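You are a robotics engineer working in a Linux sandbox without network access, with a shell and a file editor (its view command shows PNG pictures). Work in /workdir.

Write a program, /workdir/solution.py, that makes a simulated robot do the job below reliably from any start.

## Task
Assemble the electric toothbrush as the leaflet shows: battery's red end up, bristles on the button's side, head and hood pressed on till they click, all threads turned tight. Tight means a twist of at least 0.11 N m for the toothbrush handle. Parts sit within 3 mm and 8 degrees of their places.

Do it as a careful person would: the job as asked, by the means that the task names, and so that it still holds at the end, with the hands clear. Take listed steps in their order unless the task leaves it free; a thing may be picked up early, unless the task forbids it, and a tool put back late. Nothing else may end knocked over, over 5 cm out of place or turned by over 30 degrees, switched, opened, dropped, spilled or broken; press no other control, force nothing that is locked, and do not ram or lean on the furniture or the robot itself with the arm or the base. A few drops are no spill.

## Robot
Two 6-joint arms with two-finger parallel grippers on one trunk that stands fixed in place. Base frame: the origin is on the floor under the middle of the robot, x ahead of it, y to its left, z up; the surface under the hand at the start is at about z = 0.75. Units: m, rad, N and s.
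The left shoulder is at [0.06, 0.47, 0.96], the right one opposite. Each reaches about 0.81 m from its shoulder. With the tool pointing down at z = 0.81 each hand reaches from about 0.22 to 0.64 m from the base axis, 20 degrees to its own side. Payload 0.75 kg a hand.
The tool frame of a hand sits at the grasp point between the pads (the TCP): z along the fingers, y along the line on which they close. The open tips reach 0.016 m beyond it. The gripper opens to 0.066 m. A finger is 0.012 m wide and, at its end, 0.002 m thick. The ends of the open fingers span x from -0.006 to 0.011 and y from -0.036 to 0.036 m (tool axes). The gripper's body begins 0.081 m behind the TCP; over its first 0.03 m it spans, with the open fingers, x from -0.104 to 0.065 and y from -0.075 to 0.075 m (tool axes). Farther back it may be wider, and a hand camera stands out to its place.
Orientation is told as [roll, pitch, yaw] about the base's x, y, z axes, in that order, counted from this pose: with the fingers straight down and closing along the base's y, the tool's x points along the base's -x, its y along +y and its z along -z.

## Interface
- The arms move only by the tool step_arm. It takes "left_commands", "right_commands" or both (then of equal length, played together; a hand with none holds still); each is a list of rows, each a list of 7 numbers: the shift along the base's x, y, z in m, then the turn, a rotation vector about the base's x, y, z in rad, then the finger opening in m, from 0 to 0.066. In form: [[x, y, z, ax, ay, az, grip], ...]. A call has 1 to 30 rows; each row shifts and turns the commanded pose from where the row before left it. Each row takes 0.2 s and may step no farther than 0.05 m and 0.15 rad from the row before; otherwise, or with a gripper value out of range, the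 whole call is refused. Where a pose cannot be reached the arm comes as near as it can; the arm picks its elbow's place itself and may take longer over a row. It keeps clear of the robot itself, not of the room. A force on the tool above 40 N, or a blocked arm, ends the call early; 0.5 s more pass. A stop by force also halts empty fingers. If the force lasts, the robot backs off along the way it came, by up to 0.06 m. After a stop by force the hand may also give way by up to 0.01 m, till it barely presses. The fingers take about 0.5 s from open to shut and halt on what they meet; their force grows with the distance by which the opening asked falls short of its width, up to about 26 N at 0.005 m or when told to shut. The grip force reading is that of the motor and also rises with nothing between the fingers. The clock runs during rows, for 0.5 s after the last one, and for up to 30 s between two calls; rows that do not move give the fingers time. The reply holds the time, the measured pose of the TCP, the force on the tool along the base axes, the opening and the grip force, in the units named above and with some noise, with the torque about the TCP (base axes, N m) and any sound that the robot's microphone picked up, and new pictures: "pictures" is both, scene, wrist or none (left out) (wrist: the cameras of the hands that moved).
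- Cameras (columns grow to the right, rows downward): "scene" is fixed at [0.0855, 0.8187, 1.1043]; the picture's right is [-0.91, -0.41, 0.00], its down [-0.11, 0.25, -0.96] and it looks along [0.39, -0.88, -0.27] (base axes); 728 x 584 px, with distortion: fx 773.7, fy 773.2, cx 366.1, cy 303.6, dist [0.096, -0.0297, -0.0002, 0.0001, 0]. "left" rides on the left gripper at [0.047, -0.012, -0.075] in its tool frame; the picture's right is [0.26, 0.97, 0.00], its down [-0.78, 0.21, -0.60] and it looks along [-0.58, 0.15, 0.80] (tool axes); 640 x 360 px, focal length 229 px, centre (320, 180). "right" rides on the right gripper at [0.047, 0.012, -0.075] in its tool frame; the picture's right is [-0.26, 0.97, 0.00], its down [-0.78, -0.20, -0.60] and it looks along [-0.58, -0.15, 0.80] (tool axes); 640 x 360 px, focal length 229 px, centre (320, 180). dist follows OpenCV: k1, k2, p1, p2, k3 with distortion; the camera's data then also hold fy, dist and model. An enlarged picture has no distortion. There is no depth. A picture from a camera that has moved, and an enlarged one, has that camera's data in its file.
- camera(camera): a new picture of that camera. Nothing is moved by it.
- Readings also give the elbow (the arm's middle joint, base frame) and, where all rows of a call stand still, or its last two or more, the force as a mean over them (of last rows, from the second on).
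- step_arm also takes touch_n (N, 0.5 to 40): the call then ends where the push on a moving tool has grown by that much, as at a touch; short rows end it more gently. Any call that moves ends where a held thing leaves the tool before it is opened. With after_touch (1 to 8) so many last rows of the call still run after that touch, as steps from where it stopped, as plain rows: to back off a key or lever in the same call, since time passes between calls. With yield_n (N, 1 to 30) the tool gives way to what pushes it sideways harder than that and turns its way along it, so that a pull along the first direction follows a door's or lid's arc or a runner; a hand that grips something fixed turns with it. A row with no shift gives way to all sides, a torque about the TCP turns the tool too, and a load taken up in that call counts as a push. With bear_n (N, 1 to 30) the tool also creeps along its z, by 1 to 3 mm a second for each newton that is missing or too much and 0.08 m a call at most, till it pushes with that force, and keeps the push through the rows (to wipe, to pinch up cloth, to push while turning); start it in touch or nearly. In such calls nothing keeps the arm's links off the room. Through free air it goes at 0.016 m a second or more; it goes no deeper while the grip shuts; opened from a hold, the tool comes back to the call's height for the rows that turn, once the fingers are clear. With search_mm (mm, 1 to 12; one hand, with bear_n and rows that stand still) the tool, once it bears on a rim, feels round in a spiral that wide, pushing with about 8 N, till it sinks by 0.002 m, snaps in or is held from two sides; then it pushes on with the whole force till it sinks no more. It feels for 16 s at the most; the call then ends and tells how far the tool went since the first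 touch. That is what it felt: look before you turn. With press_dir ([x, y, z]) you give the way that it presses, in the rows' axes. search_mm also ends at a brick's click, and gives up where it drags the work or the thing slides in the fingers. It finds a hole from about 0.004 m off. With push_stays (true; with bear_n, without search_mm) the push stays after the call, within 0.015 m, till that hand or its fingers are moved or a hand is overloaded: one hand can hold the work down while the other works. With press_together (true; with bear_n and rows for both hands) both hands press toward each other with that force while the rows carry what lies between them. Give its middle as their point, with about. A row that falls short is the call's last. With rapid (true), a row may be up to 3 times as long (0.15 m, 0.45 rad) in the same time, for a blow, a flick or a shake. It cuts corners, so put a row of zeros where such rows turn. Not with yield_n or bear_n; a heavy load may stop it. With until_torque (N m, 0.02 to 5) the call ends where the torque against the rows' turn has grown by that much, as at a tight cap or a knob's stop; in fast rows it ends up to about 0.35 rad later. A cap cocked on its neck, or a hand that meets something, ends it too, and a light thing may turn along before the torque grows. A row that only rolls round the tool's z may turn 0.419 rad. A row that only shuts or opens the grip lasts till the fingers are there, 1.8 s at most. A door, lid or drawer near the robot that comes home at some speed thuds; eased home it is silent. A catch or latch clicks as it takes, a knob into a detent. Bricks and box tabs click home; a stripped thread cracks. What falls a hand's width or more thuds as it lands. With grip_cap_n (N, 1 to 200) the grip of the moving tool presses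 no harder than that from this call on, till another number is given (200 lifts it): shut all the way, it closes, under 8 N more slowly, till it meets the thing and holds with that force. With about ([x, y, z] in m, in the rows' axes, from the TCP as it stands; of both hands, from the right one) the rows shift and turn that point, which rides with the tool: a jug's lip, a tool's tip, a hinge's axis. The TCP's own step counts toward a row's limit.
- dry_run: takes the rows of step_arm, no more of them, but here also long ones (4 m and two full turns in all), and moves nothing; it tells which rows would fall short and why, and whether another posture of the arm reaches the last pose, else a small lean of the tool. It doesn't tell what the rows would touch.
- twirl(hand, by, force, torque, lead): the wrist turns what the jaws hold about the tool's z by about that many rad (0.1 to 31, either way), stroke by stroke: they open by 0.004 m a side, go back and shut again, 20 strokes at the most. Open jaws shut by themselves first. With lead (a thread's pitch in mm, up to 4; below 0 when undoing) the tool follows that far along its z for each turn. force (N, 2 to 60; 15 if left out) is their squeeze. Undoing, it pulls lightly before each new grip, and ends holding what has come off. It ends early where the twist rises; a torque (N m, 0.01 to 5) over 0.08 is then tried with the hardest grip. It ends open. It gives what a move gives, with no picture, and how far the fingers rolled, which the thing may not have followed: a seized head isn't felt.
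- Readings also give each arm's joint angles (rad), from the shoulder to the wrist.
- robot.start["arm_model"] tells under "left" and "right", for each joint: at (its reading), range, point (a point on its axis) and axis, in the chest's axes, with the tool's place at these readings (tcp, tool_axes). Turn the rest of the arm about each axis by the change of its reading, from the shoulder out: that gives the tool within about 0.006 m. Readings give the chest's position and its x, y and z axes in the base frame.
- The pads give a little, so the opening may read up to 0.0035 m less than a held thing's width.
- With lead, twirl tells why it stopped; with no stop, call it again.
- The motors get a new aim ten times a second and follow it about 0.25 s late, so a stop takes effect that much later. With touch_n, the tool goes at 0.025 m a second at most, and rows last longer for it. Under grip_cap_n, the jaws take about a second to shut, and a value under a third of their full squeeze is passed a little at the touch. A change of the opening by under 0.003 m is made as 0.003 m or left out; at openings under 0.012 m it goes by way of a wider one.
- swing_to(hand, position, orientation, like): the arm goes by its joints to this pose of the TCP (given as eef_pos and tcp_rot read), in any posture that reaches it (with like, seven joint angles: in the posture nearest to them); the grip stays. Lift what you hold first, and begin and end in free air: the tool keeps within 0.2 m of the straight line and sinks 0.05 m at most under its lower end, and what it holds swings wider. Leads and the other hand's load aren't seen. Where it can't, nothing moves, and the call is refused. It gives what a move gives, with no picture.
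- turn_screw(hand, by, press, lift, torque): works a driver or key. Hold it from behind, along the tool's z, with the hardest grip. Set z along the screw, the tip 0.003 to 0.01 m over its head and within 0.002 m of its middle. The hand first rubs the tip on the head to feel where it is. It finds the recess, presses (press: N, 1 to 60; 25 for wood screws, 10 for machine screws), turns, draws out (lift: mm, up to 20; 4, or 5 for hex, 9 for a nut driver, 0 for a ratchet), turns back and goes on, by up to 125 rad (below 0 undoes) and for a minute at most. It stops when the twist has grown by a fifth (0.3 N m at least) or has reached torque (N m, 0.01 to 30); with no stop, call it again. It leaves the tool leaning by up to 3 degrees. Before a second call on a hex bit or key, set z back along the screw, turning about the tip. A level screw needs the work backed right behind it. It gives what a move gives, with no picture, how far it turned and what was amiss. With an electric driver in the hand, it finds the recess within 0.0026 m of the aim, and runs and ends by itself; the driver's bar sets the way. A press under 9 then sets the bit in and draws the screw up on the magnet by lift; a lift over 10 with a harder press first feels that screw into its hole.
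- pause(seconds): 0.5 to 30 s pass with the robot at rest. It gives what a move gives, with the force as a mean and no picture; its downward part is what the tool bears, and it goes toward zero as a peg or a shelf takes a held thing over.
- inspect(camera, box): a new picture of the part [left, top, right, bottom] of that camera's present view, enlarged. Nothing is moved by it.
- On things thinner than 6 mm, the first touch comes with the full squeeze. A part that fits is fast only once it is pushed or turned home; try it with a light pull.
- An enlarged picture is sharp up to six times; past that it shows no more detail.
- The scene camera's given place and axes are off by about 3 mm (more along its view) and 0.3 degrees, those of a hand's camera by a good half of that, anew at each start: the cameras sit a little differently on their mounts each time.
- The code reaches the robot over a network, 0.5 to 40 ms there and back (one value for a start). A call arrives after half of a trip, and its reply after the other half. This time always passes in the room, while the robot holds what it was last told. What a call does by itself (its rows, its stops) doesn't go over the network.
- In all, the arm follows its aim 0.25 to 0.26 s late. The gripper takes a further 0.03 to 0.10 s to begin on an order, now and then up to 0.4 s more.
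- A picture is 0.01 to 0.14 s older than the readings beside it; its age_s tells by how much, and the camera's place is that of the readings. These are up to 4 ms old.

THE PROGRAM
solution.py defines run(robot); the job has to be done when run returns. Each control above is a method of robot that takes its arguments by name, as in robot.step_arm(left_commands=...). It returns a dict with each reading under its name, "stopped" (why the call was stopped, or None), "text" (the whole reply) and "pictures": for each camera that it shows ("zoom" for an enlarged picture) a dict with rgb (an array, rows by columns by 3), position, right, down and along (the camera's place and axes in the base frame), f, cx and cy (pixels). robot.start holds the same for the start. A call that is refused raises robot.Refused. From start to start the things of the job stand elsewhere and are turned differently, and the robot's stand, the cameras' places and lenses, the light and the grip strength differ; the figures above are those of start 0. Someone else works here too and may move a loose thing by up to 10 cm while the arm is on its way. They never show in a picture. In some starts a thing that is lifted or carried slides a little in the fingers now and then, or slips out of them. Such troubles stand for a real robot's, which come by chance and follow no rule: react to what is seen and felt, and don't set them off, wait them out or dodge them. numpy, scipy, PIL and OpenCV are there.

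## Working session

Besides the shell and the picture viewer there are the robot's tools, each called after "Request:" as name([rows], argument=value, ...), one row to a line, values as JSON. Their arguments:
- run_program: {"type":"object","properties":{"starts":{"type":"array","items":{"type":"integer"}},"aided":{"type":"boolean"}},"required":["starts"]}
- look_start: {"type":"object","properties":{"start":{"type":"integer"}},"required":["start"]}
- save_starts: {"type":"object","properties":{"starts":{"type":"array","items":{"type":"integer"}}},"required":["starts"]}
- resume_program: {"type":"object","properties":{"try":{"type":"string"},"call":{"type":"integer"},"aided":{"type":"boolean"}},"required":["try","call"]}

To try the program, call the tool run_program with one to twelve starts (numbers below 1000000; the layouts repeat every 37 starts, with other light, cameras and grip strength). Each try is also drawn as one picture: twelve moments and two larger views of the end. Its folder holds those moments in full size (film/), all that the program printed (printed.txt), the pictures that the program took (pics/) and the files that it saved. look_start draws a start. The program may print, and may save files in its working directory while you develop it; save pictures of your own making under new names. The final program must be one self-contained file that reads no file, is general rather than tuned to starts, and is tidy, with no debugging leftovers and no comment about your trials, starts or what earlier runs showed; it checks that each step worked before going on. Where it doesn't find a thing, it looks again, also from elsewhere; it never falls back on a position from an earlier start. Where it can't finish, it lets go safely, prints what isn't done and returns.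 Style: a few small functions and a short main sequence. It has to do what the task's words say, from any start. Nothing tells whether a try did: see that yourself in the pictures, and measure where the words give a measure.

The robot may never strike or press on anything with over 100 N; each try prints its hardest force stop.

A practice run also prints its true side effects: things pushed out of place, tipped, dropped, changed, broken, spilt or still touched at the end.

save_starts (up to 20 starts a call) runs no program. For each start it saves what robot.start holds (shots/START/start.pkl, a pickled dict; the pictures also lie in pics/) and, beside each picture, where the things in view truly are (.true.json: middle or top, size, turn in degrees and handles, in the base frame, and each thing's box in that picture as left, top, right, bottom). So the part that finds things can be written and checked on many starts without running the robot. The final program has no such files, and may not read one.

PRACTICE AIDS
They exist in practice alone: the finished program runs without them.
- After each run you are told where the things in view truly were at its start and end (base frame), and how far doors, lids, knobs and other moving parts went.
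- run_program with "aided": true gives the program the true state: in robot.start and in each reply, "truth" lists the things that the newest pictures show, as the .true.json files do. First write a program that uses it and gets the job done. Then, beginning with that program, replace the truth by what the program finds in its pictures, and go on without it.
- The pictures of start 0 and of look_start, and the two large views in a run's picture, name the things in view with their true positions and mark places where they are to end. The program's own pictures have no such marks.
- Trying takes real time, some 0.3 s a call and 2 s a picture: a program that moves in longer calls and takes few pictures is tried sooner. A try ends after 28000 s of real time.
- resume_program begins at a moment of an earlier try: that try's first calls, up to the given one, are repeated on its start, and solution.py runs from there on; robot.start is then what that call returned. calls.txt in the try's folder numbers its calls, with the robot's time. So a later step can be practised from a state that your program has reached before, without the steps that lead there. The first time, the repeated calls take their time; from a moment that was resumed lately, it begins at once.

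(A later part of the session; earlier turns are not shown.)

Request:
run_program(starts=[1089,1063,1074,1083,1085,1060])

```text
start 1089: the program ran to its end; ended at 1128 s after 906 calls; force stops 0; side effects: none; picture: runs/065_start1089/film.png
truly, at the start (base frame, m): toothbrush foot middle [0.484, -0.018, 0.768], turned -65.0 degrees; toothbrush battery middle [0.421, 0.225, 0.757], turned -99.0 degrees; colour ring middle [0.471, -0.127, 0.77], turned -90.0 degrees; toothbrush handle middle [0.49, 0.17, 0.771], turned -171.0 degrees; brush head middle [0.469, -0.187, 0.79], turned -90.0 degrees; toothbrush hood middle [0.434, -0.18, 0.77], turned -54.0 degrees; brush head board middle [0.47, -0.187, 0.762], turned -90.0 degrees; battery board middle [0.478, 0.165, 0.767], turned -99.0 degrees; toothbrush leaflet middle [0.662, -0.044, 0.883], turned -89.0 degrees
truly, at the end (base frame, m): toothbrush foot middle [0.403, -0.039, 0.768], turned -50.0 degrees; colour ring middle [0.403, -0.04, 0.861], turned -80.0 degrees; toothbrush handle middle [0.403, -0.039, 0.828], turned -36.0 degrees; brush head middle [0.402, -0.04, 0.897], turned -37.0 degrees; toothbrush hood middle [0.403, -0.039, 0.892], turned 84.0 degrees; brush head board middle [0.473, -0.188, 0.762], turned -90.0 degrees; battery board middle [0.479, 0.165, 0.767], turned -99.0 degrees
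truly, parts that move: right desk drawer slides from 0 (shut) to 350 (open) mm: 0 at the start, 0 to 0 on the way, 0 at the end; hand soap pump slides from 0 (shut) to 13 (open) mm: -0 at the start, -0 to -0 on the way, -0 at the end
0@0 1@58 Mishap: the right arm stopped: stopped in row 11 (right hand): the held thing left the tool; the commanded pose is now the measured one
Mishap: the right arm stopped: stopped in row 23 (right hand): the held thing left the tool; the commanded pose is now the measured one
2@264 3@343 4@408 5@493 6@570 7@614 8@691 9@787 DONE

start 1063: the program ran to its end; ended at 1086 s after 876 calls; force stops 0; side effects: none; picture: runs/065_start1063/film.png
truly, at the start (base frame, m): toothbrush foot middle [0.497, -0.002, 0.768], turned -66.0 degrees; toothbrush battery middle [0.424, 0.07, 0.775], turned -155.0 degrees; colour ring middle [0.461, -0.091, 0.77], turned -88.0 degrees; toothbrush handle middle [0.441, 0.144, 0.771], turned 162.0 degrees; brush head middle [0.462, -0.151, 0.79], turned -88.0 degrees; toothbrush hood middle [0.427, -0.212, 0.77], turned -42.0 degrees; brush head board middle [0.463, -0.151, 0.762], turned -88.0 degrees; battery board middle [0.424, 0.152, 0.767], turned -86.0 degrees; toothbrush leaflet middle [0.665, -0.01, 0.883], turned -90.0 degrees; right desk drawer middle [0.49, -0.003, 0.649], slid to 0.0 (shut 0.0, open 0.35)
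truly, at the end (base frame, m): toothbrush foot middle [0.358, -0.031, 0.768], turned 27.0 degrees; colour ring middle [0.358, -0.031, 0.861], turned -111.0 degrees; toothbrush handle middle [0.358, -0.031, 0.828], turned -38.0 degrees; brush head middle [0.357, -0.031, 0.897], turned -38.0 degrees; toothbrush hood middle [0.358, -0.031, 0.892], turned -135.0 degrees; battery board middle [0.424, 0.152, 0.767], turned -86.0 degrees; brush head board middle [0.464, -0.151, 0.762], turned -88.0 degrees
truly, parts that move: right desk drawer slides from 0 (shut) to 350 (open) mm: 0 at the start, 0 to 0 on the way, 0 at the end; laptop lid turns from 0 (shut) to 135 (open) degrees: -0 at the start, -0 to -0 on the way, -0 at the end; hand soap pump slides from 0 (shut) to 13 (open) mm: -0 at the start, -0 to -0 on the way, -0 at the end
0@0 1@52 Mishap: the right arm stopped: stopped (right hand): the held thing left the tool; the commanded pose is now the measured one
2@169 3@229 Mishap: the left arm stopped: stopped in row 10 (left hand): the held thing left the tool; the commanded pose is now the measured one
4@386 5@468 6@543 7@581 8@649 9@745 DONE

start 1074: the program ran to its end; ended at 766 s after 655 calls; force stops 0; side effects: none; picture: runs/065_start1074/film.png
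truly, at the start (base frame, m): toothbrush foot middle [0.377, 0.065, 0.768], turned -92.0 degrees; toothbrush battery middle [0.394, 0.348, 0.757], turned 178.0 degrees; colour ring middle [0.322, -0.068, 0.77], turned -72.0 degrees; toothbrush handle middle [0.421, 0.268, 0.769], turned -79.0 degrees; brush head middle [0.34, -0.125, 0.79], turned -72.0 degrees; toothbrush hood middle [0.378, -0.111, 0.77], turned 88.0 degrees; brush head board middle [0.34, -0.125, 0.762], turned -72.0 degrees; hand soap pump middle [0.726, -0.086, 0.937], slid to -0.0 (shut 0.0, open 0.013); hand soap bottle collar middle [0.734, -0.093, 0.836], turned -132.0 degrees; toothbrush leaflet middle [0.565, 0.09, 0.883], turned -90.0 degrees; battery board middle [0.37, 0.25, 0.767], turned -90.0 degrees; hand soap bottle middle [0.734, -0.093, 0.828], turned -132.0 degrees
truly, at the end (base frame, m): toothbrush foot middle [0.373, 0.063, 0.768], turned 141.0 degrees; colour ring middle [0.373, 0.063, 0.861], turned 108.0 degrees; toothbrush handle middle [0.373, 0.063, 0.828], turned -14.0 degrees; brush head middle [0.373, 0.063, 0.897], turned -12.0 degrees; toothbrush hood middle [0.373, 0.063, 0.892], turned -101.0 degrees; battery board middle [0.37, 0.25, 0.767], turned -90.0 degrees; brush head board middle [0.341, -0.125, 0.762], turned -72.0 degrees
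truly, parts that move: hand soap pump slides from 0 (shut) to 13 (open) mm: -0 at the start, -0 to -0 on the way, -0 at the end; right desk drawer slides from 0 (shut) to 350 (open) mm: 0 at the start, 0 to 0 on the way, 0 at the end
0@0 1@55 2@56 3@115 4@182 5@237 6@362 7@403 8@462 9@551 DONE

start 1083: the program ran to its end; ended at 937 s after 790 calls; force stops 0; side effects: none; picture: runs/065_start1083/film.png
truly, at the start (base frame, m): toothbrush foot middle [0.475, -0.017, 0.768], turned -73.0 degrees; toothbrush battery middle [0.471, 0.138, 0.783], turned -104.0 degrees; colour ring middle [0.452, -0.143, 0.77], turned -81.0 degrees; toothbrush handle middle [0.396, -0.01, 0.763], turned -114.0 degrees; brush head middle [0.461, -0.202, 0.79], turned -81.0 degrees; toothbrush hood middle [0.428, -0.247, 0.77], turned 127.0 degrees; battery board middle [0.431, 0.162, 0.767], turned -82.0 degrees; brush head board middle [0.462, -0.202, 0.762], turned -81.0 degrees; toothbrush leaflet middle [0.633, -0.05, 0.883], turned -90.0 degrees; right desk drawer middle [0.49, -0.003, 0.649], slid to 0.0 (shut 0.0, open 0.35); hand soap pump middle [0.826, -0.186, 0.937], slid to -0.0 (shut 0.0, open 0.013); hand soap bottle collar middle [0.834, -0.193, 0.836], turned -132.0 degrees; hand soap bottle middle [0.834, -0.193, 0.828], turned -132.0 degrees
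truly, at the end (base frame, m): toothbrush foot middle [0.36, -0.081, 0.768], turned -121.0 degrees; colour ring middle [0.361, -0.081, 0.861], turned 56.0 degrees; toothbrush handle middle [0.36, -0.081, 0.828], turned -38.0 degrees; brush head middle [0.36, -0.081, 0.897], turned -38.0 degrees; toothbrush hood middle [0.36, -0.081, 0.892], turned 160.0 degrees; brush head board middle [0.461, -0.202, 0.762], turned -81.0 degrees; battery board middle [0.431, 0.162, 0.767], turned -82.0 degrees
truly, parts that move: right desk drawer slides from 0 (shut) to 350 (open) mm: 0 at the start, 0 to 0 on the way, 0 at the end; hand soap pump slides from 0 (shut) to 13 (open) mm: -0 at the start, -0 to -0 on the way, -0 at the end; left desk drawer slides from 0 (shut) to 350 (open) mm: 0 at the start, 0 to 0 on the way, 0 at the end
0@0 1@50 Mishap: the fingers missed the foot
2@162 3@237 4@316 5@393 6@465 7@508 8@579 9@660 DONE

start 1085: the program ran to its end; ended at 1042 s after 843 calls; force stops 0; side effects: none; picture: runs/065_start1085/film.png
truly, at the start (base frame, m): toothbrush foot middle [0.515, -0.012, 0.768], turned -79.0 degrees; toothbrush battery middle [0.429, 0.125, 0.783], turned -31.0 degrees; colour ring middle [0.474, -0.092, 0.77], turned -94.0 degrees; toothbrush handle middle [0.481, 0.13, 0.771], turned -130.0 degrees; brush head middle [0.469, -0.152, 0.79], turned -94.0 degrees; toothbrush hood middle [0.507, -0.153, 0.77], turned -111.0 degrees; brush head board middle [0.469, -0.152, 0.762], turned -94.0 degrees; battery board middle [0.461, 0.14, 0.767], turned -118.0 degrees; toothbrush leaflet middle [0.665, -0.01, 0.883], turned -90.0 degrees; hand soap pump middle [0.826, -0.186, 0.937], slid to -0.0 (shut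 0.0, open 0.013); hand soap bottle collar middle [0.834, -0.193, 0.836], turned -132.0 degrees; hand soap bottle middle [0.834, -0.193, 0.828], turned -132.0 degrees
truly, at the end (base frame, m): toothbrush foot middle [0.389, -0.057, 0.768], turned 120.0 degrees; colour ring middle [0.389, -0.056, 0.861], turned -143.0 degrees; toothbrush handle middle [0.389, -0.057, 0.828], turned -43.0 degrees; brush head middle [0.389, -0.057, 0.897], turned -49.0 degrees; toothbrush hood middle [0.389, -0.057, 0.892], turned -139.0 degrees; brush head board middle [0.471, -0.152, 0.762], turned -94.0 degrees
truly, parts that move: hand soap pump slides from 0 (shut) to 13 (open) mm: -0 at the start, -0 to -0 on the way, -0 at the end; right desk drawer slides from 0 (shut) to 350 (open) mm: 0 at the start, 0 to 0 on the way, 0 at the end; sprayer button slides from 0 (shut) to 4 (open) mm: -0 at the start, -0 to -0 on the way, -0 at the end
0@0 1@54 2@97 3@169 4@250 5@350 Mishap: the right arm stopped: stopped (right hand): the held thing left the tool; the commanded pose is now the measured one
6@500 7@501 8@568 Mishap: the head or the toothbrush is not where it was
9@715 DONE

start 1060: the program ran to its end; ended at 1021 s after 818 calls; force stops 0; side effects: none; picture: runs/065_start1060/film.png
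truly, at the start (base frame, m): toothbrush foot middle [0.363, 0.049, 0.768], turned -67.0 degrees; toothbrush battery middle [0.349, 0.152, 0.783], turned 82.0 degrees; colour ring middle [0.355, -0.095, 0.77], turned -98.0 degrees; toothbrush handle middle [0.416, 0.212, 0.763], turned 171.0 degrees; brush head middle [0.345, -0.154, 0.79], turned -98.0 degrees; toothbrush hood middle [0.367, -0.059, 0.77], turned 112.0 degrees; toothbrush leaflet middle [0.558, 0.016, 0.883], turned -91.0 degrees; battery board middle [0.333, 0.218, 0.767], turned -78.0 degrees; brush head board middle [0.346, -0.155, 0.762], turned -98.0 degrees
truly, at the end (base frame, m): toothbrush foot middle [0.373, 0.056, 0.768], turned 155.0 degrees; colour ring middle [0.373, 0.056, 0.861], turned -47.0 degrees; toothbrush handle middle [0.373, 0.056, 0.828], turned -30.0 degrees; brush head middle [0.372, 0.055, 0.897], turned -30.0 degrees; toothbrush hood middle [0.373, 0.056, 0.892], turned -133.0 degrees; battery board middle [0.333, 0.218, 0.767], turned -78.0 degrees; brush head board middle [0.347, -0.155, 0.762], turned -98.0 degrees
truly, parts that move: laptop lid turns from 0 (shut) to 135 (open) degrees: -0 at the start, -0 to -0 on the way, -0 at the end; sprayer button slides from 0 (shut) to 4 (open) mm: -0 at the start, -0 to -0 on the way, -0 at the end; right desk drawer slides from 0 (shut) to 350 (open) mm: 0 at the start, 0 to 0 on the way, 0 at the end
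0@0 1@53 2@54 3@127 4@203 5@283 Mishap: the left arm stopped: stopped in row 11 (left hand): the held thing left the tool; the commanded pose is now the measured one
6@431 Mishap: the left arm stopped: stopped in row 11 (left hand): the held thing left the tool; the commanded pose is now the measured one
7@498 8@562 9@710 DONE
```

```bash
cd /workdir; awk '/\[s8 @/{p=1} /\[s9 @/{p=0} p' runs/065_start1085/log.txt | grep -vE "landmark|find |drop " | awk '!/joint/ || /change/' | cut -c1-220 | head -120; grep -c misfit runs/06[45]*/log.txt
```

```text
   [s8 @568 t=336 553MB]
- grip head cost=0.91 tilt=20.0 left=0.0 take=0.02
69 sight foot [0.57]
- button  count=511.0 width=44.0 at=-131.0 off=11.6
70 sight foot [0.42, 0.42, 0.42]
- button  count=504.0 width=43.0 at=-132.3 off=7.3
- respin  [0.51, 0.3, 0.49] by=0.01
71 sight head [0.51]
   adv 10.2/2.4 7.6/2.8 4.7/3.3 2.6/2.2 0.6/0.4
   adv 5.6/1.2 1.6/3.5 0.5/2.3
   adv 10.3/7.4 6.1/1.6 4.9/0.9 2.6/0.8 -0.6/1.9
   adv 5.3/3.0 4.5/3.0 4.2/0.7 2.0/1.0 -0.3/1.9
- grasp head miss=[1.6,0.7,0.8] turn=[0.24,0.32,-0.38]
- gap head gap=10.9 force=33.0
   [head_held @602 t=343 553MB]
72 load head 0.25 change=[-1.3,-1.7,-10.7,2.2,-1.9,0.4]
   [head_brought @608 t=344 553MB]
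73 misfit head [0.14, 0.5, 0.14, 0.51, 0.09, 0.45]
- respin  [0.25, 0.15, 0.48] by=-15.1
75 joint head [0.2, 0.49] change=[-1.1,-1.3,-11.2,-0.5,0.3,-15.2] off=[-4.7,0.4,153.8] tilt=[0.3,-0.14] spin=-15.2
- button  count=508.0 width=44.0 at=-133.1 off=10.9
76 load head 0.26 change=[-1.5,-1.9,-11.6,2.1,-1.8,0.3]
77 misfit head [0.12, 0.49, 0.12, 0.5, 0.09, 0.46]
- respin  [0.15, 0.02, -0.06] by=-12.1
79 joint head [0.11, 0.48] change=[0.42,0.44,-0.47,0.23,0.25,-0.64] off=[-3.2,2.8,165.9] tilt=[0.3,-0.76] spin=0.18
- button  count=513.0 width=43.0 at=-132.9 off=11.1
80 load head 0.18 change=[-0.4,-1.1,-2.1,3.1,-0.9,2.4]
   MISHAP @618 Mishap('the head or the toothbrush is not where it was') fit_part:2262 thread_on:1989 hover:1965 measure:1936
   [m619 @619 t=353 553MB]
- edge  0.74 y=-372.6 front=-270.6
81 sight hood [0.51]
82 ends hood [0.51, 0.43]
83 sight hood [0.54]
84 ends hood [0.52, 0.47]
85 sight foot [0.59]
- button  count=518.0 width=43.0 at=-132.9 off=23.5
86 load head 0.27 change=[-0.1,-0.9,-9.5,1.6,-1.3,0.9]
   [head_brought @665 t=389 553MB]
87 misfit head [0.15, 0.51, 0.14, 0.51, 0.11, 0.49]
- respin  [0.38, 0.14, 0.45] by=-12.1
89 joint head [0.32, 0.51] change=[0.5,-0.0,-11.0,-0.5,-0.7,-12.4] off=[-3.9,2.4,143.7] tilt=[-0.06,0.92] spin=-12.2
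- button  count=489.0 width=43.0 at=-133.7 off=12.3
   adv 9.3/0.7 5.6/0.8 2.2/0.8 1.0/0.8 0.4/0.7
   adv 5.6/0.8 2.6/0.2 0.2/0.5
- respin  [0.48, 0.22, 0.45] by=-0.2
91 joint head [0.48, 0.5] change=[-1.1,-1.0,-1.0,-0.5,1.0,-1.3] off=[-2.9,-0.9,140.7] tilt=[0.89,0.12] spin=-1.1
- button  count=515.0 width=43.0 at=-133.1 off=-2.3
   adv 6.6/1.7 6.3/2.3 1.3/0.7 0.4/1.3
   adv 5.5/1.4 4.1/0.5 1.5/0.6 0.1/0.8
- respin  [0.45, 0.2, 0.45] by=-0.07
93 joint head [0.45, 0.52] change=[0.2,0.48,0.03,-0.22,0.11,-0.68] off=[0.2,1.0,141.2] tilt=[0.1,-0.1] spin=-0.55
- button  count=512.0 width=43.0 at=-132.8 off=-4.0
   adv 14.8/1.5 11.4/0.9 11.4/0.4 9.8/0.7 6.3/0.3 4.3/0.3 2.1/0.3 1.4/1.1 1.0/1.2 -1.3/0.6
- respin  [0.5, 0.22, 0.46] by=0.14
95 joint head [0.5, 0.51] change=[-0.0,-0.16,-0.04,-0.25,-0.02,0.77] off=[-0.1,-0.1,123.5] tilt=[0.07,-0.13] spin=0.18
- button  count=519.0 width=45.0 at=-133.0 off=-5.1
- press head f=6.0 tip=122.6 F=[1.4,2.8,5.5] gap=7.8 side=[0.28,-0.48]
- press head f=9.0 tip=120.9 F=[-0.8,0.8,5.9] gap=7.8 side=[-0.2,-1.3]
- press head f=9.0 tip=120.4 F=[-0.1,1.2,9.3] gap=7.8 side=[0.3,-1.2]
- press head f=12.0 tip=118.8 F=[-3.1,-2.6,11.2] gap=7.8 side=[0.3,-1.1]
- press head f=12.0 tip=118.7 F=[-1.3,-0.5,11.2] gap=7.8 side=[0.3,-1.1]
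   !709 step_arm {'heard': 'snap'}
- press head f=15.0 tip=114.1 F=[3.3,4.5,14.4] gap=7.8 side=[-0.2,-1.5]
- respin  [0.54, 0.28, 0.5] by=-2.5
97 joint head [0.5, 0.49] change=[-0.1,-0.3,-0.3,-0.4,0.7,-6.6] off=[-0.0,-0.1,114.6] tilt=[0.76,0.35] spin=-6.6
- button  count=531.0 width=45.0 at=-132.4 off=-7.1
runs/064_start1047/log.txt:0
runs/064_start1048/log.txt:0
runs/064_start1049/log.txt:0
runs/064_start1050/log.txt:0
runs/064_start1051/log.txt:0
runs/064_start1052/log.txt:0
runs/065_start1060/log.txt:0
runs/065_start1063/log.txt:0
runs/065_start1074/log.txt:0
runs/065_start1083/log.txt:0
runs/065_start1085/log.txt:3
runs/065_start1089/log.txt:0
```

```bash
cd /workdir && awk '/\[s8 @/{p=1} /\[s9 @/{p=0} p' runs/065_start1060/log.txt | grep -vE "landmark|find |drop |adv " | awk '!/joint/ || /change/' | cut -c1-200 | head -70; grep -h misfit runs/06[45]*/log.txt | head -40
```

```text
   [s8 @562 t=376 562MB]
- grip head cost=1.1 tilt=20.0 left=0.0 take=0.01
73 sight foot [0.62]
- button  count=318.0 width=26.0 at=193.1 off=50.1
74 sight foot [0.63]
- button  count=0.0 width=0.0 at=0.0 off=-84.0
75 sight foot [0.68]
- button  count=550.0 width=45.0 at=-157.3 off=2.8
76 sight foot [0.64]
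- clasp  miss=[0.33,0.12,-0.32] tilt=[0.14,-0.15]
- gap handle gap=23.3 force=30.8
- twisted  F=[1.1,-1.2,-1.0] z=105.1
77 sight foot [0.66]
- button  count=530.0 width=46.0 at=-120.1 off=-9.4
- respin  [0.62, 0.33, 0.49] by=-0.05
78 sight head [0.62]
- grasp head miss=[-0.01,0.17,-0.17] turn=[-0.44,0.18,-0.01]
- gap head gap=11.2 force=30.8
   [head_held @606 t=382 562MB]
79 load head 0.43 change=[0.2,-1.3,-1.5,-0.5,0.5,3.7]
   [head_brought @617 t=384 562MB]
- respin  [0.65, 0.32, 0.5] by=21.0
81 joint head [0.5, 0.58] change=[0.2,0.4,-0.7,-0.5,0.1,22.8] off=[1.3,1.8,163.3] tilt=[0.28,0.87] spin=26.6
- button  count=30.0 width=1.0 at=-105.0 off=26.1
- button  count=211.0 width=19.0 at=224.7 off=54.2
- respin  [0.6, 0.28, 0.53] by=-2.6
83 joint head [0.59, 0.61] change=[0.1,0.2,0.5,0.4,-0.2,-3.0] off=[0.8,0.4,141.6] tilt=[0.25,-0.02] spin=-2.9
- button  count=540.0 width=47.0 at=-120.2 off=37.1
- respin  [0.63, 0.29, 0.54] by=-0.01
85 joint head [0.63, 0.62] change=[-0.23,-0.13,-0.2,-0.14,0.26,0.1] off=[0.2,-1.3,144.0] tilt=[0.4,-0.03] spin=0.38
- button  count=549.0 width=47.0 at=-119.4 off=33.7
- respin  [0.65, 0.31, 0.49] by=-0.05
87 joint head [0.65, 0.6] change=[0.17,0.1,0.24,0.08,-0.37,-0.09] off=[0.3,0.1,146.2] tilt=[-0.22,-0.37] spin=-0.75
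- button  count=527.0 width=47.0 at=-120.3 off=33.9
- respin  [0.65, 0.32, 0.53] by=0.03
89 joint head [0.65, 0.59] change=[-0.21,-0.15,0.26,-0.17,0.09,0.53] off=[-0.8,-1.1,135.2] tilt=[0.12,-0.01] spin=1.0
- button  count=546.0 width=46.0 at=-120.2 off=33.3
- caught head at=134.6 amiss=[1.4,0.7]
- respin  [0.63, 0.3, 0.53] by=-0.02
91 joint head [0.63, 0.59] change=[-0.01,-0.07,-0.03,0.0,0.0,-0.16] off=[-2.6,-1.1,147.0] tilt=[0.61,0.29] spin=0.94
- button  count=528.0 width=46.0 at=-120.4 off=33.7
- respin  [0.69, 0.31, 0.51] by=-0.02
93 joint head [0.69, 0.6] change=[-0.04,0.14,0.34,0.14,-0.07,-0.22] off=[0.4,1.8,149.9] tilt=[-0.52,-0.71] spin=-0.11
- button  count=528.0 width=47.0 at=-120.0 off=35.7
- button  count=216.0 width=18.0 at=225.1 off=54.0
- respin  [0.66, 0.33, 0.54] by=0.01
95 joint head [0.66, 0.61] change=[-0.22,-0.09,-0.1,-0.08,-0.0,0.01] off=[0.3,-1.0,139.3] tilt=[0.5,0.38] spin=0.3
- button  count=529.0 width=48.0 at=-120.1 off=33.8
- respin  [0.64, 0.3, 0.49] by=-0.02
97 joint head [0.64, 0.58] change=[-0.03,-0.02,0.48,0.11,-0.29,-0.15] off=[0.1,0.1,125.1] tilt=[0.03,-0.07] spin=-0.17
- button  count=538.0 width=47.0 at=-120.3 off=34.2
- press head f=6.0 tip=121.8 F=[0.5,0.9,5.1] gap=10.6 side=[-1.1,-1.3]
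- press head f=6.0 tip=121.0 F=[0.8,1.5,7.1] gap=10.6 side=[-0.8,-1.4]
- press head f=9.0 tip=118.2 F=[-1.0,-1.4,11.0] gap=10.6 side=[-0.48,-0.71]
- press head f=9.0 tip=118.2 F=[0.3,1.6,13.8] gap=10.6 side=[-0.6,-0.81]
   !704 step_arm {'heard': 'snap'}
- press head f=12.0 tip=114.3 F=[3.3,5.8,15.8] gap=10.6 side=[-0.5,-1.3]
- respin  [0.65, 0.32, 0.49] by=-0.01
99 joint head [0.63, 0.59] change=[0.21,0.08,-0.28,0.01,0.29,0.04] off=[0.1,-0.0,114.7] tilt=[0.29,-0.04] spin=0.04
- button  count=550.0 width=47.0 at=-119.7 off=30.4
73 misfit head [0.14, 0.5, 0.14, 0.51, 0.09, 0.45]
77 misfit head [0.12, 0.49, 0.12, 0.5, 0.09, 0.46]
87 misfit head [0.15, 0.51, 0.14, 0.51, 0.11, 0.49]
```

```bash
cd /workdir; wc -l src/*.py; cat dev/final.sh; cat src/l_build.py; cat src/m_main.py
```

```text
   125 src/a_geom.py
   149 src/b_shapes.py
   248 src/c_vision.py
    53 src/d_kin.py
   281 src/e_arm.py
   229 src/f_bench.py
   156 src/g_find.py
   124 src/h_survey.py
   154 src/i_parts.py
   170 src/j_grips.py
   186 src/k_handling.py
   416 src/l_build.py
   100 src/m_main.py
  2391 total
#!/bin/bash
cd /workdir; cat src/[a-y]_*.py | grep -vE '^\s*(LOG|KEEP|SAVE|TRACE)\(' > ${1:-solution.py}; python3 dev/lint.py ${1:-solution.py} all; python3 -c "import ast,sys;ast.parse(open('${1:-solution.py}').read())"; wc -l ${1:-solution.py}


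# ----------------------------------------------------- building the toothbrush

BUTTON = np.array([0, -13.8, 76.5]) * MM
SCREWED_HOME, PITCH, TIGHT = 24, 2.5, 0.22


def joint_region(bench, name, T):
    """Points round the lower end of a part at T and round the toothbrush below it."""
    stack = bench.shapes["foot"]
    low = min(spot(T)[2] - DESK, stack.height) - 35 * MM - 0.7 * SHAPES[name].height
    return np.vstack([envelope(SHAPES[name], T, high=65 * MM), envelope(stack, bench.at["foot"], low)])


def stand_by(bench, arm, name, T, near=0.2):
    """Let the other hand's camera watch a part at T and the toothbrush, from the side."""
    own = unit(across(place(arm.T, arm.mount[:3, 3]) - spot(bench.at["foot"]), Z))
    front = -bench.at["foot"][:3, 1] * (name == "head")
    bench.watch(bench.other(arm), joint_region(bench, name, T), near, near + 0.13,
                lambda d: (unit(d) @ front - 4 * norm(d) - 2 * unit(d)[:, 2] ** 2
                           - 3 * np.abs(np.abs(unit(across(d, Z)) @ own) - 0.45)), ["foot"])


def see_joint(bench, arm, name, part):
    """Fit a part and the toothbrush together, in both hands' pictures. Gives the part's support.
    The fit counts only if the two pictures are tied together: by the part in the other hand's, or the toothbrush in
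    this hand's."""
    expected, about = part.expected, part.about
    for first_guide, needed in ((0, 0.75), (1, 0.6), (0, 0.43)):
        part.T, part.expected, part.about = expected, expected, about
        base = resting(bench, "foot", bench.at["foot"], 2, 0.1)
        own, other = views = [bench.picture(a, joint_region(bench, name, part.T)) for a in (arm, bench.other(arm))]
        if None in views:
            raise Mishap("the toothbrush is out of sight")
        supports = match_pair(views, views[first_guide:], part, base, own if arm.load else base)
        if supports[1] > 0.27 and own.support > 0.25 and 2 * other.supports[0] + own.supports[1] > needed:
            break
        LOG('misfit', name, views[0], [part, base], [*supports, *own.supports, *other.supports])
    else:
        return 0
    if name == "head":
        respin(views, part)
    LOG('joint', name, views[0], [part, base], supports)
    LOG('joint', name, views[1], [part, base], supports, change=offset(part.T, part.expected, part.about) * np.repeat([1e3, 1 / DEG], 3), off=(spot(part.T) - spot(base.T)) * 1e3, tilt=part.T[:2, 2] / DEG, spin=rotvec((inv(base.T) @ part.T)[:3, :3])[2] / DEG)
    arm.trust(own)
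    bench.at["foot"] = base.T
    if name == "head":
        any(find_button(bench, view) for view in views)
    return supports[0]


def measure(bench, arm):
    """See how the held part stands to the toothbrush."""
    for _ in range(2):
        part = held(bench, arm, 1.5)
        if see_joint(bench, arm, arm.load, part) > (0.19 if arm.load == "battery" else 0.27):
            arm.hold = inv(arm.T) @ part.T
            return
        check_load(bench, arm)
    raise Mishap(f"the {arm.load} or the toothbrush is not where it was")


def on_toothbrush(bench, T):
    """How high (mm) a part at T is on the toothbrush, or None if it is not on it."""
    x, y, z = spot(inv(bench.at["foot"]) @ T)
    if np.hypot(x, y) < 8 * MM and 0 < z < bench.shapes["foot"].height and T[2, 2] > 0.9:
        return z / MM


def tip_height(arm):
    return (spot(arm.T @ arm.hold)[2] - DESK) / MM


def over_axis(bench, arm, height):
    """The tool's pose that has the held part upright on the toothbrush's axis; the hood makes way for the bristles."""
    aside = -3 * Y * (arm.load == "hood" and height > 140)
    return tool_for(arm, bench.at["foot"] @ pose((aside + height * Z) * MM))


def misalignment(bench, arm, height):
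    """How far the held part's lower end is off the toothbrush's axis (mm), and how far it is turned amiss (degrees)."""
    T, tip = over_axis(bench, arm, height), spot(arm.hold)
    return norm(arm.miss(T, tip)[:2]) / MM, norm(offset(T, arm.T, tip)[3:] * (1, 1, 0.7)) / DEG


def hover(bench, arm, height):
    """Bring the held part's lower end down to this height over the toothbrush, by sight."""
    for _ in range(5):
        measure(bench, arm)
        if max(misalignment(bench, arm, height)) < 1.8 and abs(tip_height(arm) - height) < 4:
            return
        arm.approach(over_axis(bench, arm, height), spot(arm.hold), -Z, 2 * MM)


def sink(bench, arm, height):
    """Lower the held part to this height, more firmly while it is seen to be centred. Tells whether it got there."""
    for give in (6, 8, 10):
        arm.advance(over_axis(bench, arm, height), spot(arm.hold), -Z, 2.5 * MM, give * MM, 1.1 * MM)
        measure(bench, arm)
        aside, askew = misalignment(bench, arm, height)
        if arm.clicked or tip_height(arm) < height + 2.7:
            return arm.clicked or arm.load != "head" or askew < 3
        if aside > 1.2:
            break
    return False


def thread_on(bench, arm):
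    """Get the held part down onto the toothbrush, from stop to stop; where it catches, lift it and aim anew."""
    (first, *stops), caught = PARTS[arm.load].stops, []
    for _ in range(5):
        if on_toothbrush(bench, arm.T @ arm.hold) is None:
            hover(bench, arm, first)
        else:
            measure(bench, arm)
        if all(tip_height(arm) < height or sink(bench, arm, height) for height in stops):
            return
        LOG('caught', arm.load, at=tip_height(arm), amiss=misalignment(bench, arm, 0))
        caught.append(tip_height(arm))
        rise(arm, (first + 10 - tip_height(arm)) * MM)
        if arm.load == "hood" and len(caught) > 1 and min(caught) > first - 14:
            arm.hold = end_for_end("hood", arm.hold)
            raise Mishap("the hood seems to be upside down")
    raise Mishap(f"the {arm.load} does not go on")


def press_home(arm):
    """Press the held part down, harder and harder, till it clicks."""
    T, part, force = arm.T, PARTS[arm.load], 6
    while not arm.clicked and force <= part.press and tip_height(arm) > part.seat - 8:
        before = tip_height(arm)
        arm.steer(arm.bear(arm.reach(moved(T, Z * (arm.T - T)[2, 3])) + arm.sag, force, spot(arm.hold)))
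        LOG('press', arm.load, f=force, tip=tip_height(arm), F=arm.reply[arm.side + '_force'], gap=arm.gap * 1e3, side=(arm.T - T)[:2, 3] * 1e3)
        force += 3 * (tip_height(arm) > before - 1)


def see_seat(bench, arm, name, height):
    """The pose of a part that is expected on the toothbrush at about this height."""
    T = bench.at["foot"] @ lift(height)
    part = Guess(T, spot(T), (1.5, 1.5, 3, 1, 1, 4), SHAPES[name])
    if see_joint(bench, arm, name, part) < 0.25 or on_toothbrush(bench, part.T) is None:
        raise Mishap(f"the {name} is not on the toothbrush")
    return part.T


def clasp(bench, arm, height, roll):
    """The tool's pose on the toothbrush's axis with the fingers straight down, and the wrist at this roll."""
    T = pose(spot(bench.at["foot"], height * MM), TOOL_DOWN)
    return spun(T, roll - arm.mirror * arm.reach(T, 1)[5])


def wrist_arm(bench):
    return min(bench.free_arms(), key=lambda arm: screwing_effort(arm, spot(bench.at["foot"])))


def go_above(bench, arm, roll):
    arm.fingers(opening("handle"))
    bench.travel(arm, arm.reach(clasp(bench, arm, 155, roll), 1))


def grip_handle(bench, arm):
    """Grip the handle from above, clear of its button."""
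    T = clasp(bench, arm, bench.built["handle"] + 80, arm.mirror * arm.q[5])
    arm.approach(T, PAD * Z, -Z, 1.5 * MM)
    LOG('clasp', '', miss=arm.miss(T, PAD * Z) * 1e3, tilt=arm.T[:2, 2] / DEG)
    shut_on(arm, "handle")
    if arm.gap < 21.5 * MM:
        raise Mishap("the handle is gripped amiss")


def twist_handle(bench, arm, by, force):
    """Grip the handle, push it down with this force and turn it."""
    grip_handle(bench, arm)
    arm.steer(arm.push(force) + ROLL * arm.mirror * by)
    LOG('twisted', '', F=arm.reply[arm.side + '_force'], z=(arm.T[2, 3] - DESK) * 1e3)
    let_go(arm, 16)


def see_handle(bench, arm):
    """Note how high the handle sits on the foot. Gives how far (mm) it has yet to go down."""
    height = bench.built.pop("handle")
    bench.note_seat("foot", 0)
    try:
        height = max(on_toothbrush(bench, see_seat(bench, arm, "handle", height)), SCREWED_HOME)
    finally:
        bench.note_seat("handle", height)
    return height - SCREWED_HOME


def screw_down(bench):
    """Screw the handle down, pushing so that the desk holds the foot."""
    arm, force, left = wrist_arm(bench), 20, np.inf
    go_above(bench, arm, -2.6)
    stand_by(bench, arm, "handle", bench.at["foot"] @ lift(60), near=0.28)
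    for _ in range(7):
        before, left = left, see_handle(bench, arm)
        if left < 0.5 or before < 1.5 and left < 1.2:
            return bench.note_seat("handle", SCREWED_HOME)
        force = min(force + 5 * (before - left < 1), 30)
        twist_handle(bench, arm, min(2 * np.pi * left / PITCH + 1.2, 5.2), force)
        go_above(bench, arm, -2.6 if left > 1.5 else -1)
    raise Mishap("the handle does not screw down")


def side_grips(bench, arm, poses):
    """The tool's poses for a level grip on the foot at each of its poses, and their efforts."""
    tools = spun(poses[..., None, None, :, :], SPINS[::2]) @ inv(holding(np.array([90, -90]) * DEG, 12, 6))[:, None]
    tools = tools.reshape(*poses.shape[:-2], -1, 4, 4)
    return tools, effort(bench, arm, "foot", tools, 0)


def meeting_posture(bench, arm):
    """A posture that holds the toothbrush up, over the desk, where the other hand can get at its foot."""
    here, points = spot(bench.at["foot"]), bench.area(0.05)
    points = np.vstack([here, points[surely_on_desk(bench, points, 0)]])
    points = np.vstack([points + Z * height * MM for height in (90, 125)])
    q = from_above(arm, points, SCREWED_HOME + 80, -1)
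    easiest = np.sort(np.minimum(side_grips(bench, bench.other(arm), pose(points))[1], 5))[:, :4]
    cost = awkwardness(q) + easiest.mean(1) + 5 * norm(points - here)
    cost[~(bench.clearance(arm, q, WIDE, ["foot"]) > 0.02) | (bench.room(points, ["foot"]) < 0.04)] = np.inf
    LOG('meet', '', cost=cost.min(), at=points[cost.argmin()], here=here)
    if not cost.min() < 6:
        raise Mishap("there is no room to hold the toothbrush with both hands")
    return q[cost.argmin()]


def grip_foot(bench, arm):
    """Let the other hand grip the foot of the toothbrush that this arm holds up."""
    helper = bench.other(arm)
    tools, cost = side_grips(bench, helper, arm.T @ arm.hold)
    q = postures(helper, tools)[0]
    cost[~(bench.between_arms(helper, q) > 0)] = np.inf
    best = cost.argmin()
    if np.isinf(cost[best]):
        raise Mishap("the other hand cannot get at the foot")
    hold = inv(tools[best]) @ arm.T @ arm.hold
    helper.fingers(52 * MM)
    bench.travel(helper, helper.reach(tools[best] @ lift(-STAND_OFF / MM), np.sign(q[best, 4])))
    arm.fingers(0)
    if arm.gap < 21.5 * MM:
        raise Mishap("the toothbrush has slid in the fingers")
    body = held(bench, arm, 3)
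    view = bench.picture(helper, envelope(body.shape, body.T, high=70 * MM))
    support = 0 if view is None else match([view], body)
    LOG('foot', '', view, [body], support, change=offset(body.T, body.expected, body.about) * np.repeat([1e3, 1 / DEG], 3))
    if support < FAIR or angle(body.T[:3, 2], Z) > 12 * DEG:
        raise Mishap("the toothbrush is not to be seen upright in the hand")
    helper.trust(view)
    arm.hold, T = inv(arm.T) @ body.T, body.T @ inv(hold)
    helper.approach(T, spot(hold, 12 * MM), T[:3, 2], 1.5 * MM)
    helper.fingers(0)
    LOG('footgrip', '', miss=helper.miss(T, spot(hold, 12 * MM)) * 1e3, gap=helper.gap * 1e3)
    if not 26 * MM < helper.gap < 36 * MM:
        raise Mishap("the fingers missed the foot")


def wrench(arm, idle):
    """Turn the handle in small steps till it takes the twist that is sought, beyond that of the idle wrist."""
    twists = [0]
    for _ in range(70):
        twists.append(arm.twist(0.02 if twists[-1] > 0.07 else 0.05, 1) - idle)
        if np.mean(twists[-2:]) > TIGHT:
            LOG('tight', '', twists, idle=idle)
            return
    raise Mishap("the handle does not get tight")


def tighten(bench):
    """Lift the toothbrush, hold its foot with the other hand, turn the handle tight and stand it down again."""
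    arm, site = wrist_arm(bench), bench.at["foot"]
    meeting = meeting_posture(bench, arm)
    go_above(bench, arm, -1)
    look_at(bench, arm, "foot")
    grip_handle(bench, arm)
    take_over(bench, arm, "foot")
    rise(arm, 40 * MM)
    bench.travel(arm, meeting)
    idle = arm.twist(0.3, 8)
    try:
        grip_foot(bench, arm)
        KEEP(bench, 'both')
        wrench(arm, idle)
    finally:
        let_go(bench.other(arm), 22)
    put_down(bench, arm, site)


def find_button(bench, view):
    """Tells whether the view shows the whole button; if so, the foot's -y is made to point to it."""
    base = spot(bench.at["foot"])
    sides = bearing(view.T[:3, 3] - base) + np.arange(-62, 63) * DEG
    points = base + norm(BUTTON[:2]) * heading(sides)[:, None] + Z * (BUTTON[2] + np.arange(-6, 7)[:, None] * MM)
    u, v, seen = view.pixels(view.project(points))
    redness = view.tone[v, u, 1] / view.tone[v, u, 0]
    teal = (seen & (redness < np.percentile(redness, 75) - 0.1)).sum(1)
    side = sides @ teal / max(teal.sum(), 1)
    LOG('button', '', count=teal.sum(), width=(teal > 3).sum(), at=side / DEG, off=(side - sides[62]) / DEG)
    near = np.abs(sides - side) < 25 * DEG
    whole = (37 < (teal > 3).sum() < 53 and teal.sum() < 1.1 * teal[near].sum()
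             and abs(side - sides[62]) < 38 * DEG and seen[near].all())
    if whole:
        bench.at["foot"] = pose(base, spin(Z, side + np.pi / 2))
    return whole


def turn_button(bench, side):
    """Turn the toothbrush on the desk till its button points to this side."""
    arm = wrist_arm(bench)
    for roll in (0, 1, -1, 1.9, -1.9, 2.8, -2.8, 0.5, -0.5, 1.45, -1.45, 2.35, -2.35):
        go_above(bench, arm, roll)
        if find_button(bench, look_at(bench, arm, "foot")):
            break
    else:
        raise Mishap("the button is not to be seen")
    by = wrap(bearing(-bench.at["foot"][:3, 1]) - side)
    if abs(by) > 10 * DEG:
        go_above(bench, arm, -by / 2)
        look_at(bench, arm, "foot")
        twist_handle(bench, arm, by, -np.inf)
        bench.at["foot"] = spun(bench.at["foot"], -by)


def see_button(bench, front):
    """Look at the toothbrush from this side to see exactly where its button points. Tells whether it points there."""
    arm = min(bench.free_arms(), key=lambda arm: angle(across(arm.shoulder - spot(bench.at["foot"]), Z), front))
    region = envelope(bench.shapes["foot"], bench.at["foot"], 40 * MM, 110 * MM)
    bench.watch(arm, region, 0.14, 0.26, lambda d: 5 * unit(across(d, Z)) @ front + unit(d) @ front, ["foot"])
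    return find_button(bench, look_at(bench, arm, "foot")) and angle(-bench.at["foot"][:3, 1], front) < 20 * DEG


def face_button(bench, arm, hold):
    """Turn the button to where the bristles of a head in this hold go best; with the head in hand, only check it."""
    T, height = destination(bench, "head")
    fronts = -spun(T, SPINS)[:, :3, 1]
    cost = effort(bench, arm, "head", spun(T, SPINS) @ inv(hold), height)
    cost = np.minimum(cost, 9) + 2 * np.maximum(fronts[:, 0], 0)
    front = fronts[0 if arm.load else sum(np.roll(cost, k) for k in (-1, 0, 0, 1)).argmin()]
    for _ in range(3):
        if not arm.load:
            turn_button(bench, bearing(front))
        if see_button(bench, front):
            return
    raise Mishap("the button does not face the right way")


def fetch(bench, name):
    """Get a part into a hand and over the toothbrush. Gives that arm."""
    arm = bench.holder(name)
    arm, hold = (arm, arm.hold) if arm else plan_grip(bench, name)
    seated = not arm.load and on_toothbrush(bench, bench.at[name])
    if name == "head" and not seated:
        face_button(bench, arm, hold)
    if not arm.load:
        pick(bench, arm, name, hold)
        KEEP(bench, name + '_held')
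        if not seated:
            rise(arm, 40 * MM)
    if not seated:
        T, height = destination(bench, name)
        carry(bench, arm, spun(T, SPINS[:1 if name == "head" else None]), height)
        arm.clicked = bench.other(arm).clicked = False
    return arm


def accept(bench, arm, name):
    """Count a part that was left on the toothbrush as built in, if it sits in its place."""
    part = PARTS[name]
    bench.at[name] = bench.at["foot"] @ lift(part.seat)
    T = bench.at[name] = see_seat(bench, arm, name, part.seat)
    if on_toothbrush(bench, T) < part.seat + 2.5 and (arm.clicked or bench.other(arm).clicked or not part.press):
        del bench.at[name]
        bench.note_seat(name, part.seat)
        if name == "head" and angle(T[:3, 1], bench.at["foot"][:3, 1]) > 9 * DEG:
            raise Defeat("the head has clicked in with its bristles beside the button")


def fit_part(bench, name):
    """Put a part on the toothbrush, and see that it sits in its place."""
    for _ in range(3):
        if name in bench.built:
            return
        arm = fetch(bench, name)
        stand_by(bench, arm, name, bench.at["foot"] @ lift((PARTS[name].stops[0] + PARTS[name].seat) / 2))
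        check_load(bench, arm)
        KEEP(bench, name + '_brought')
        thread_on(bench, arm)
        press_home(arm)
        bench.at[name] = arm.T @ arm.hold
        let_go(arm, 22)
        accept(bench, arm, name)
    if name not in bench.built:
        raise Mishap(f"the {name} does not go home")


def secure_hood(bench):
    """Set the hood on the desk if it lies so near its board's edge that a jog of the board could roll it off."""
    T = bench.at.get("hood", pose())
    middle, roll = spot(T, SHAPES["hood"].height / 2), np.cross(T[:3, 2], Z) * 7 * MM
    below = ground(bench, np.array([middle + roll, middle - roll]))[:, 2]
    if lies(T) and below[0] != below[1]:
        cost, *how = choose_stopover(bench, "hood", efforts(bench, "hood", *destination(bench, "hood")))
        if cost < 6:
            move(bench, "hood", *how)


def place_foot(bench):
    """Stand the foot where both arms can work on it, with all that is on it if it has fallen over."""
    bench.site = choose_site(bench)
    if lies(bench.at["foot"]):
        examine(bench, "foot")
        move(bench, "foot", bench.site, *plan_grip(bench, "foot"))
    elif bench.site is not None:
        (cost, arm, hold), _, _ = direct_grip(bench, "foot")
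        if np.isfinite(cost):
            move(bench, "foot", bench.site, arm, hold)


# ------------------------------------------------------------------- the job

def withdraw(bench, arm):
    """Get a hand away from things after a mishap; it keeps a part that it still holds."""
    name = arm.load
    if name:
        arm.fingers(0)
        down = "foot" in bench.at and (on_toothbrush(bench, arm.T @ arm.hold) or np.inf) < PARTS[name].stops[-1] + 2.7
        if hangs(arm) or grips_it(arm, name) and not down:
            clear = 40 * MM if name == "foot" else bench.shapes["foot"].height + 25 * MM
            with contextlib.suppress(Mishap):
                rise(arm, np.clip(clear - tip_height(arm) * MM, MM, 0.12))
            return
        bench.at[name] = arm.T @ arm.hold
    if name or bench.clearance(arm, arm.q, arm.gap) < 20 * MM:
        let_go(arm, 16)


def look_on_toothbrush(bench, name):
    """See whether a part has stayed on the toothbrush."""
    arm = wrist_arm(bench)
    T = bench.at[name] = bench.at["foot"] @ lift(PARTS[name].seat)
    bench.watch(arm, joint_region(bench, name, T), 0.18, 0.28, lambda d: -2 * unit(d)[:, 2], ["foot", name])
    stand_by(bench, arm, name, T)
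    try:
        accept(bench, arm, name)
    except Mishap:
        del bench.at[name]


def take_stock(bench):
    """Find everything anew."""
    last = {name: T for name, T in bench.at.items() if name in HOMES}
    above = [name for name, T in last.items() if norm((spot(T) - spot(bench.at.get("foot", pose())))[:2]) < 12 * MM]
    views = survey(bench)
    SAVE(bench, views)
    for name in above:
        bench.unexplored = 0.04
        look_on_toothbrush(bench, name)
    loose = [name for name in SEARCH_ORDER if name not in {**bench.built, **bench.at} and not bench.holder(name)]
    find_parts(bench, loose, views, {name: last[name] for name in last.keys() - above})
    for view in views:
        view.maps.clear()


def recover(bench, keep):
    """Get the hands clear, find everything anew, and put down what is held unless it is to be kept."""
    for arm in bench.arms:
        withdraw(bench, arm)
    take_stock(bench)
    for arm in bench.arms:
        if arm.load not in (None, keep):
            unload(bench, arm)
    if not any(arm.load for arm in bench.arms) and ("handle" not in bench.built or lies(bench.at["foot"])):
        place_foot(bench)


def persevere(bench, step, *names):
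    """Do a step; after a mishap, take stock and try it again. Tells whether it got done."""
    for bench.mishaps in range(7):
        try:
            if bench.mishaps:
                recover(bench, keep=names[0] if names and bench.mishaps % 2 else None)
            step(bench, *names)
            return True
        except Defeat as defeat:
            print(f"Giving up: {defeat}")
            break
        except Exception as mishap:
            TRACE(bench, mishap)
            print(f"Mishap: {mishap}")
    return False


def clear_hands(bench):
    """Set down what is still held, and take the hands away from the work."""
    for arm in bench.arms:
        for step in (withdraw, unload, park):
                if arm.load or step is not unload:
                    step(bench, arm)


SEARCH_ORDER = ("ring", "battery", "handle", "head", "hood")
STEPS = [("finding the parts", take_stock), ("standing the foot", place_foot),
         ("putting the battery in", fit_part, "battery"), ("putting the handle on", fit_part, "handle"),
         ("screwing the handle down", screw_down), ("tightening the handle", tighten),
         ("securing the hood", secure_hood), ("putting the ring on", fit_part, "ring"),
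         ("pressing the head on", fit_part, "head"), ("pressing the hood on", fit_part, "hood")]


def run(robot):
    bench = Bench(robot)
    left = list(STEPS)
    while left and persevere(bench, *left[0][1:]):
        del left[0]
    clear_hands(bench)
    print("Not done: " + ", ".join(step[0] for step in left) if left else "The toothbrush is assembled.")
```

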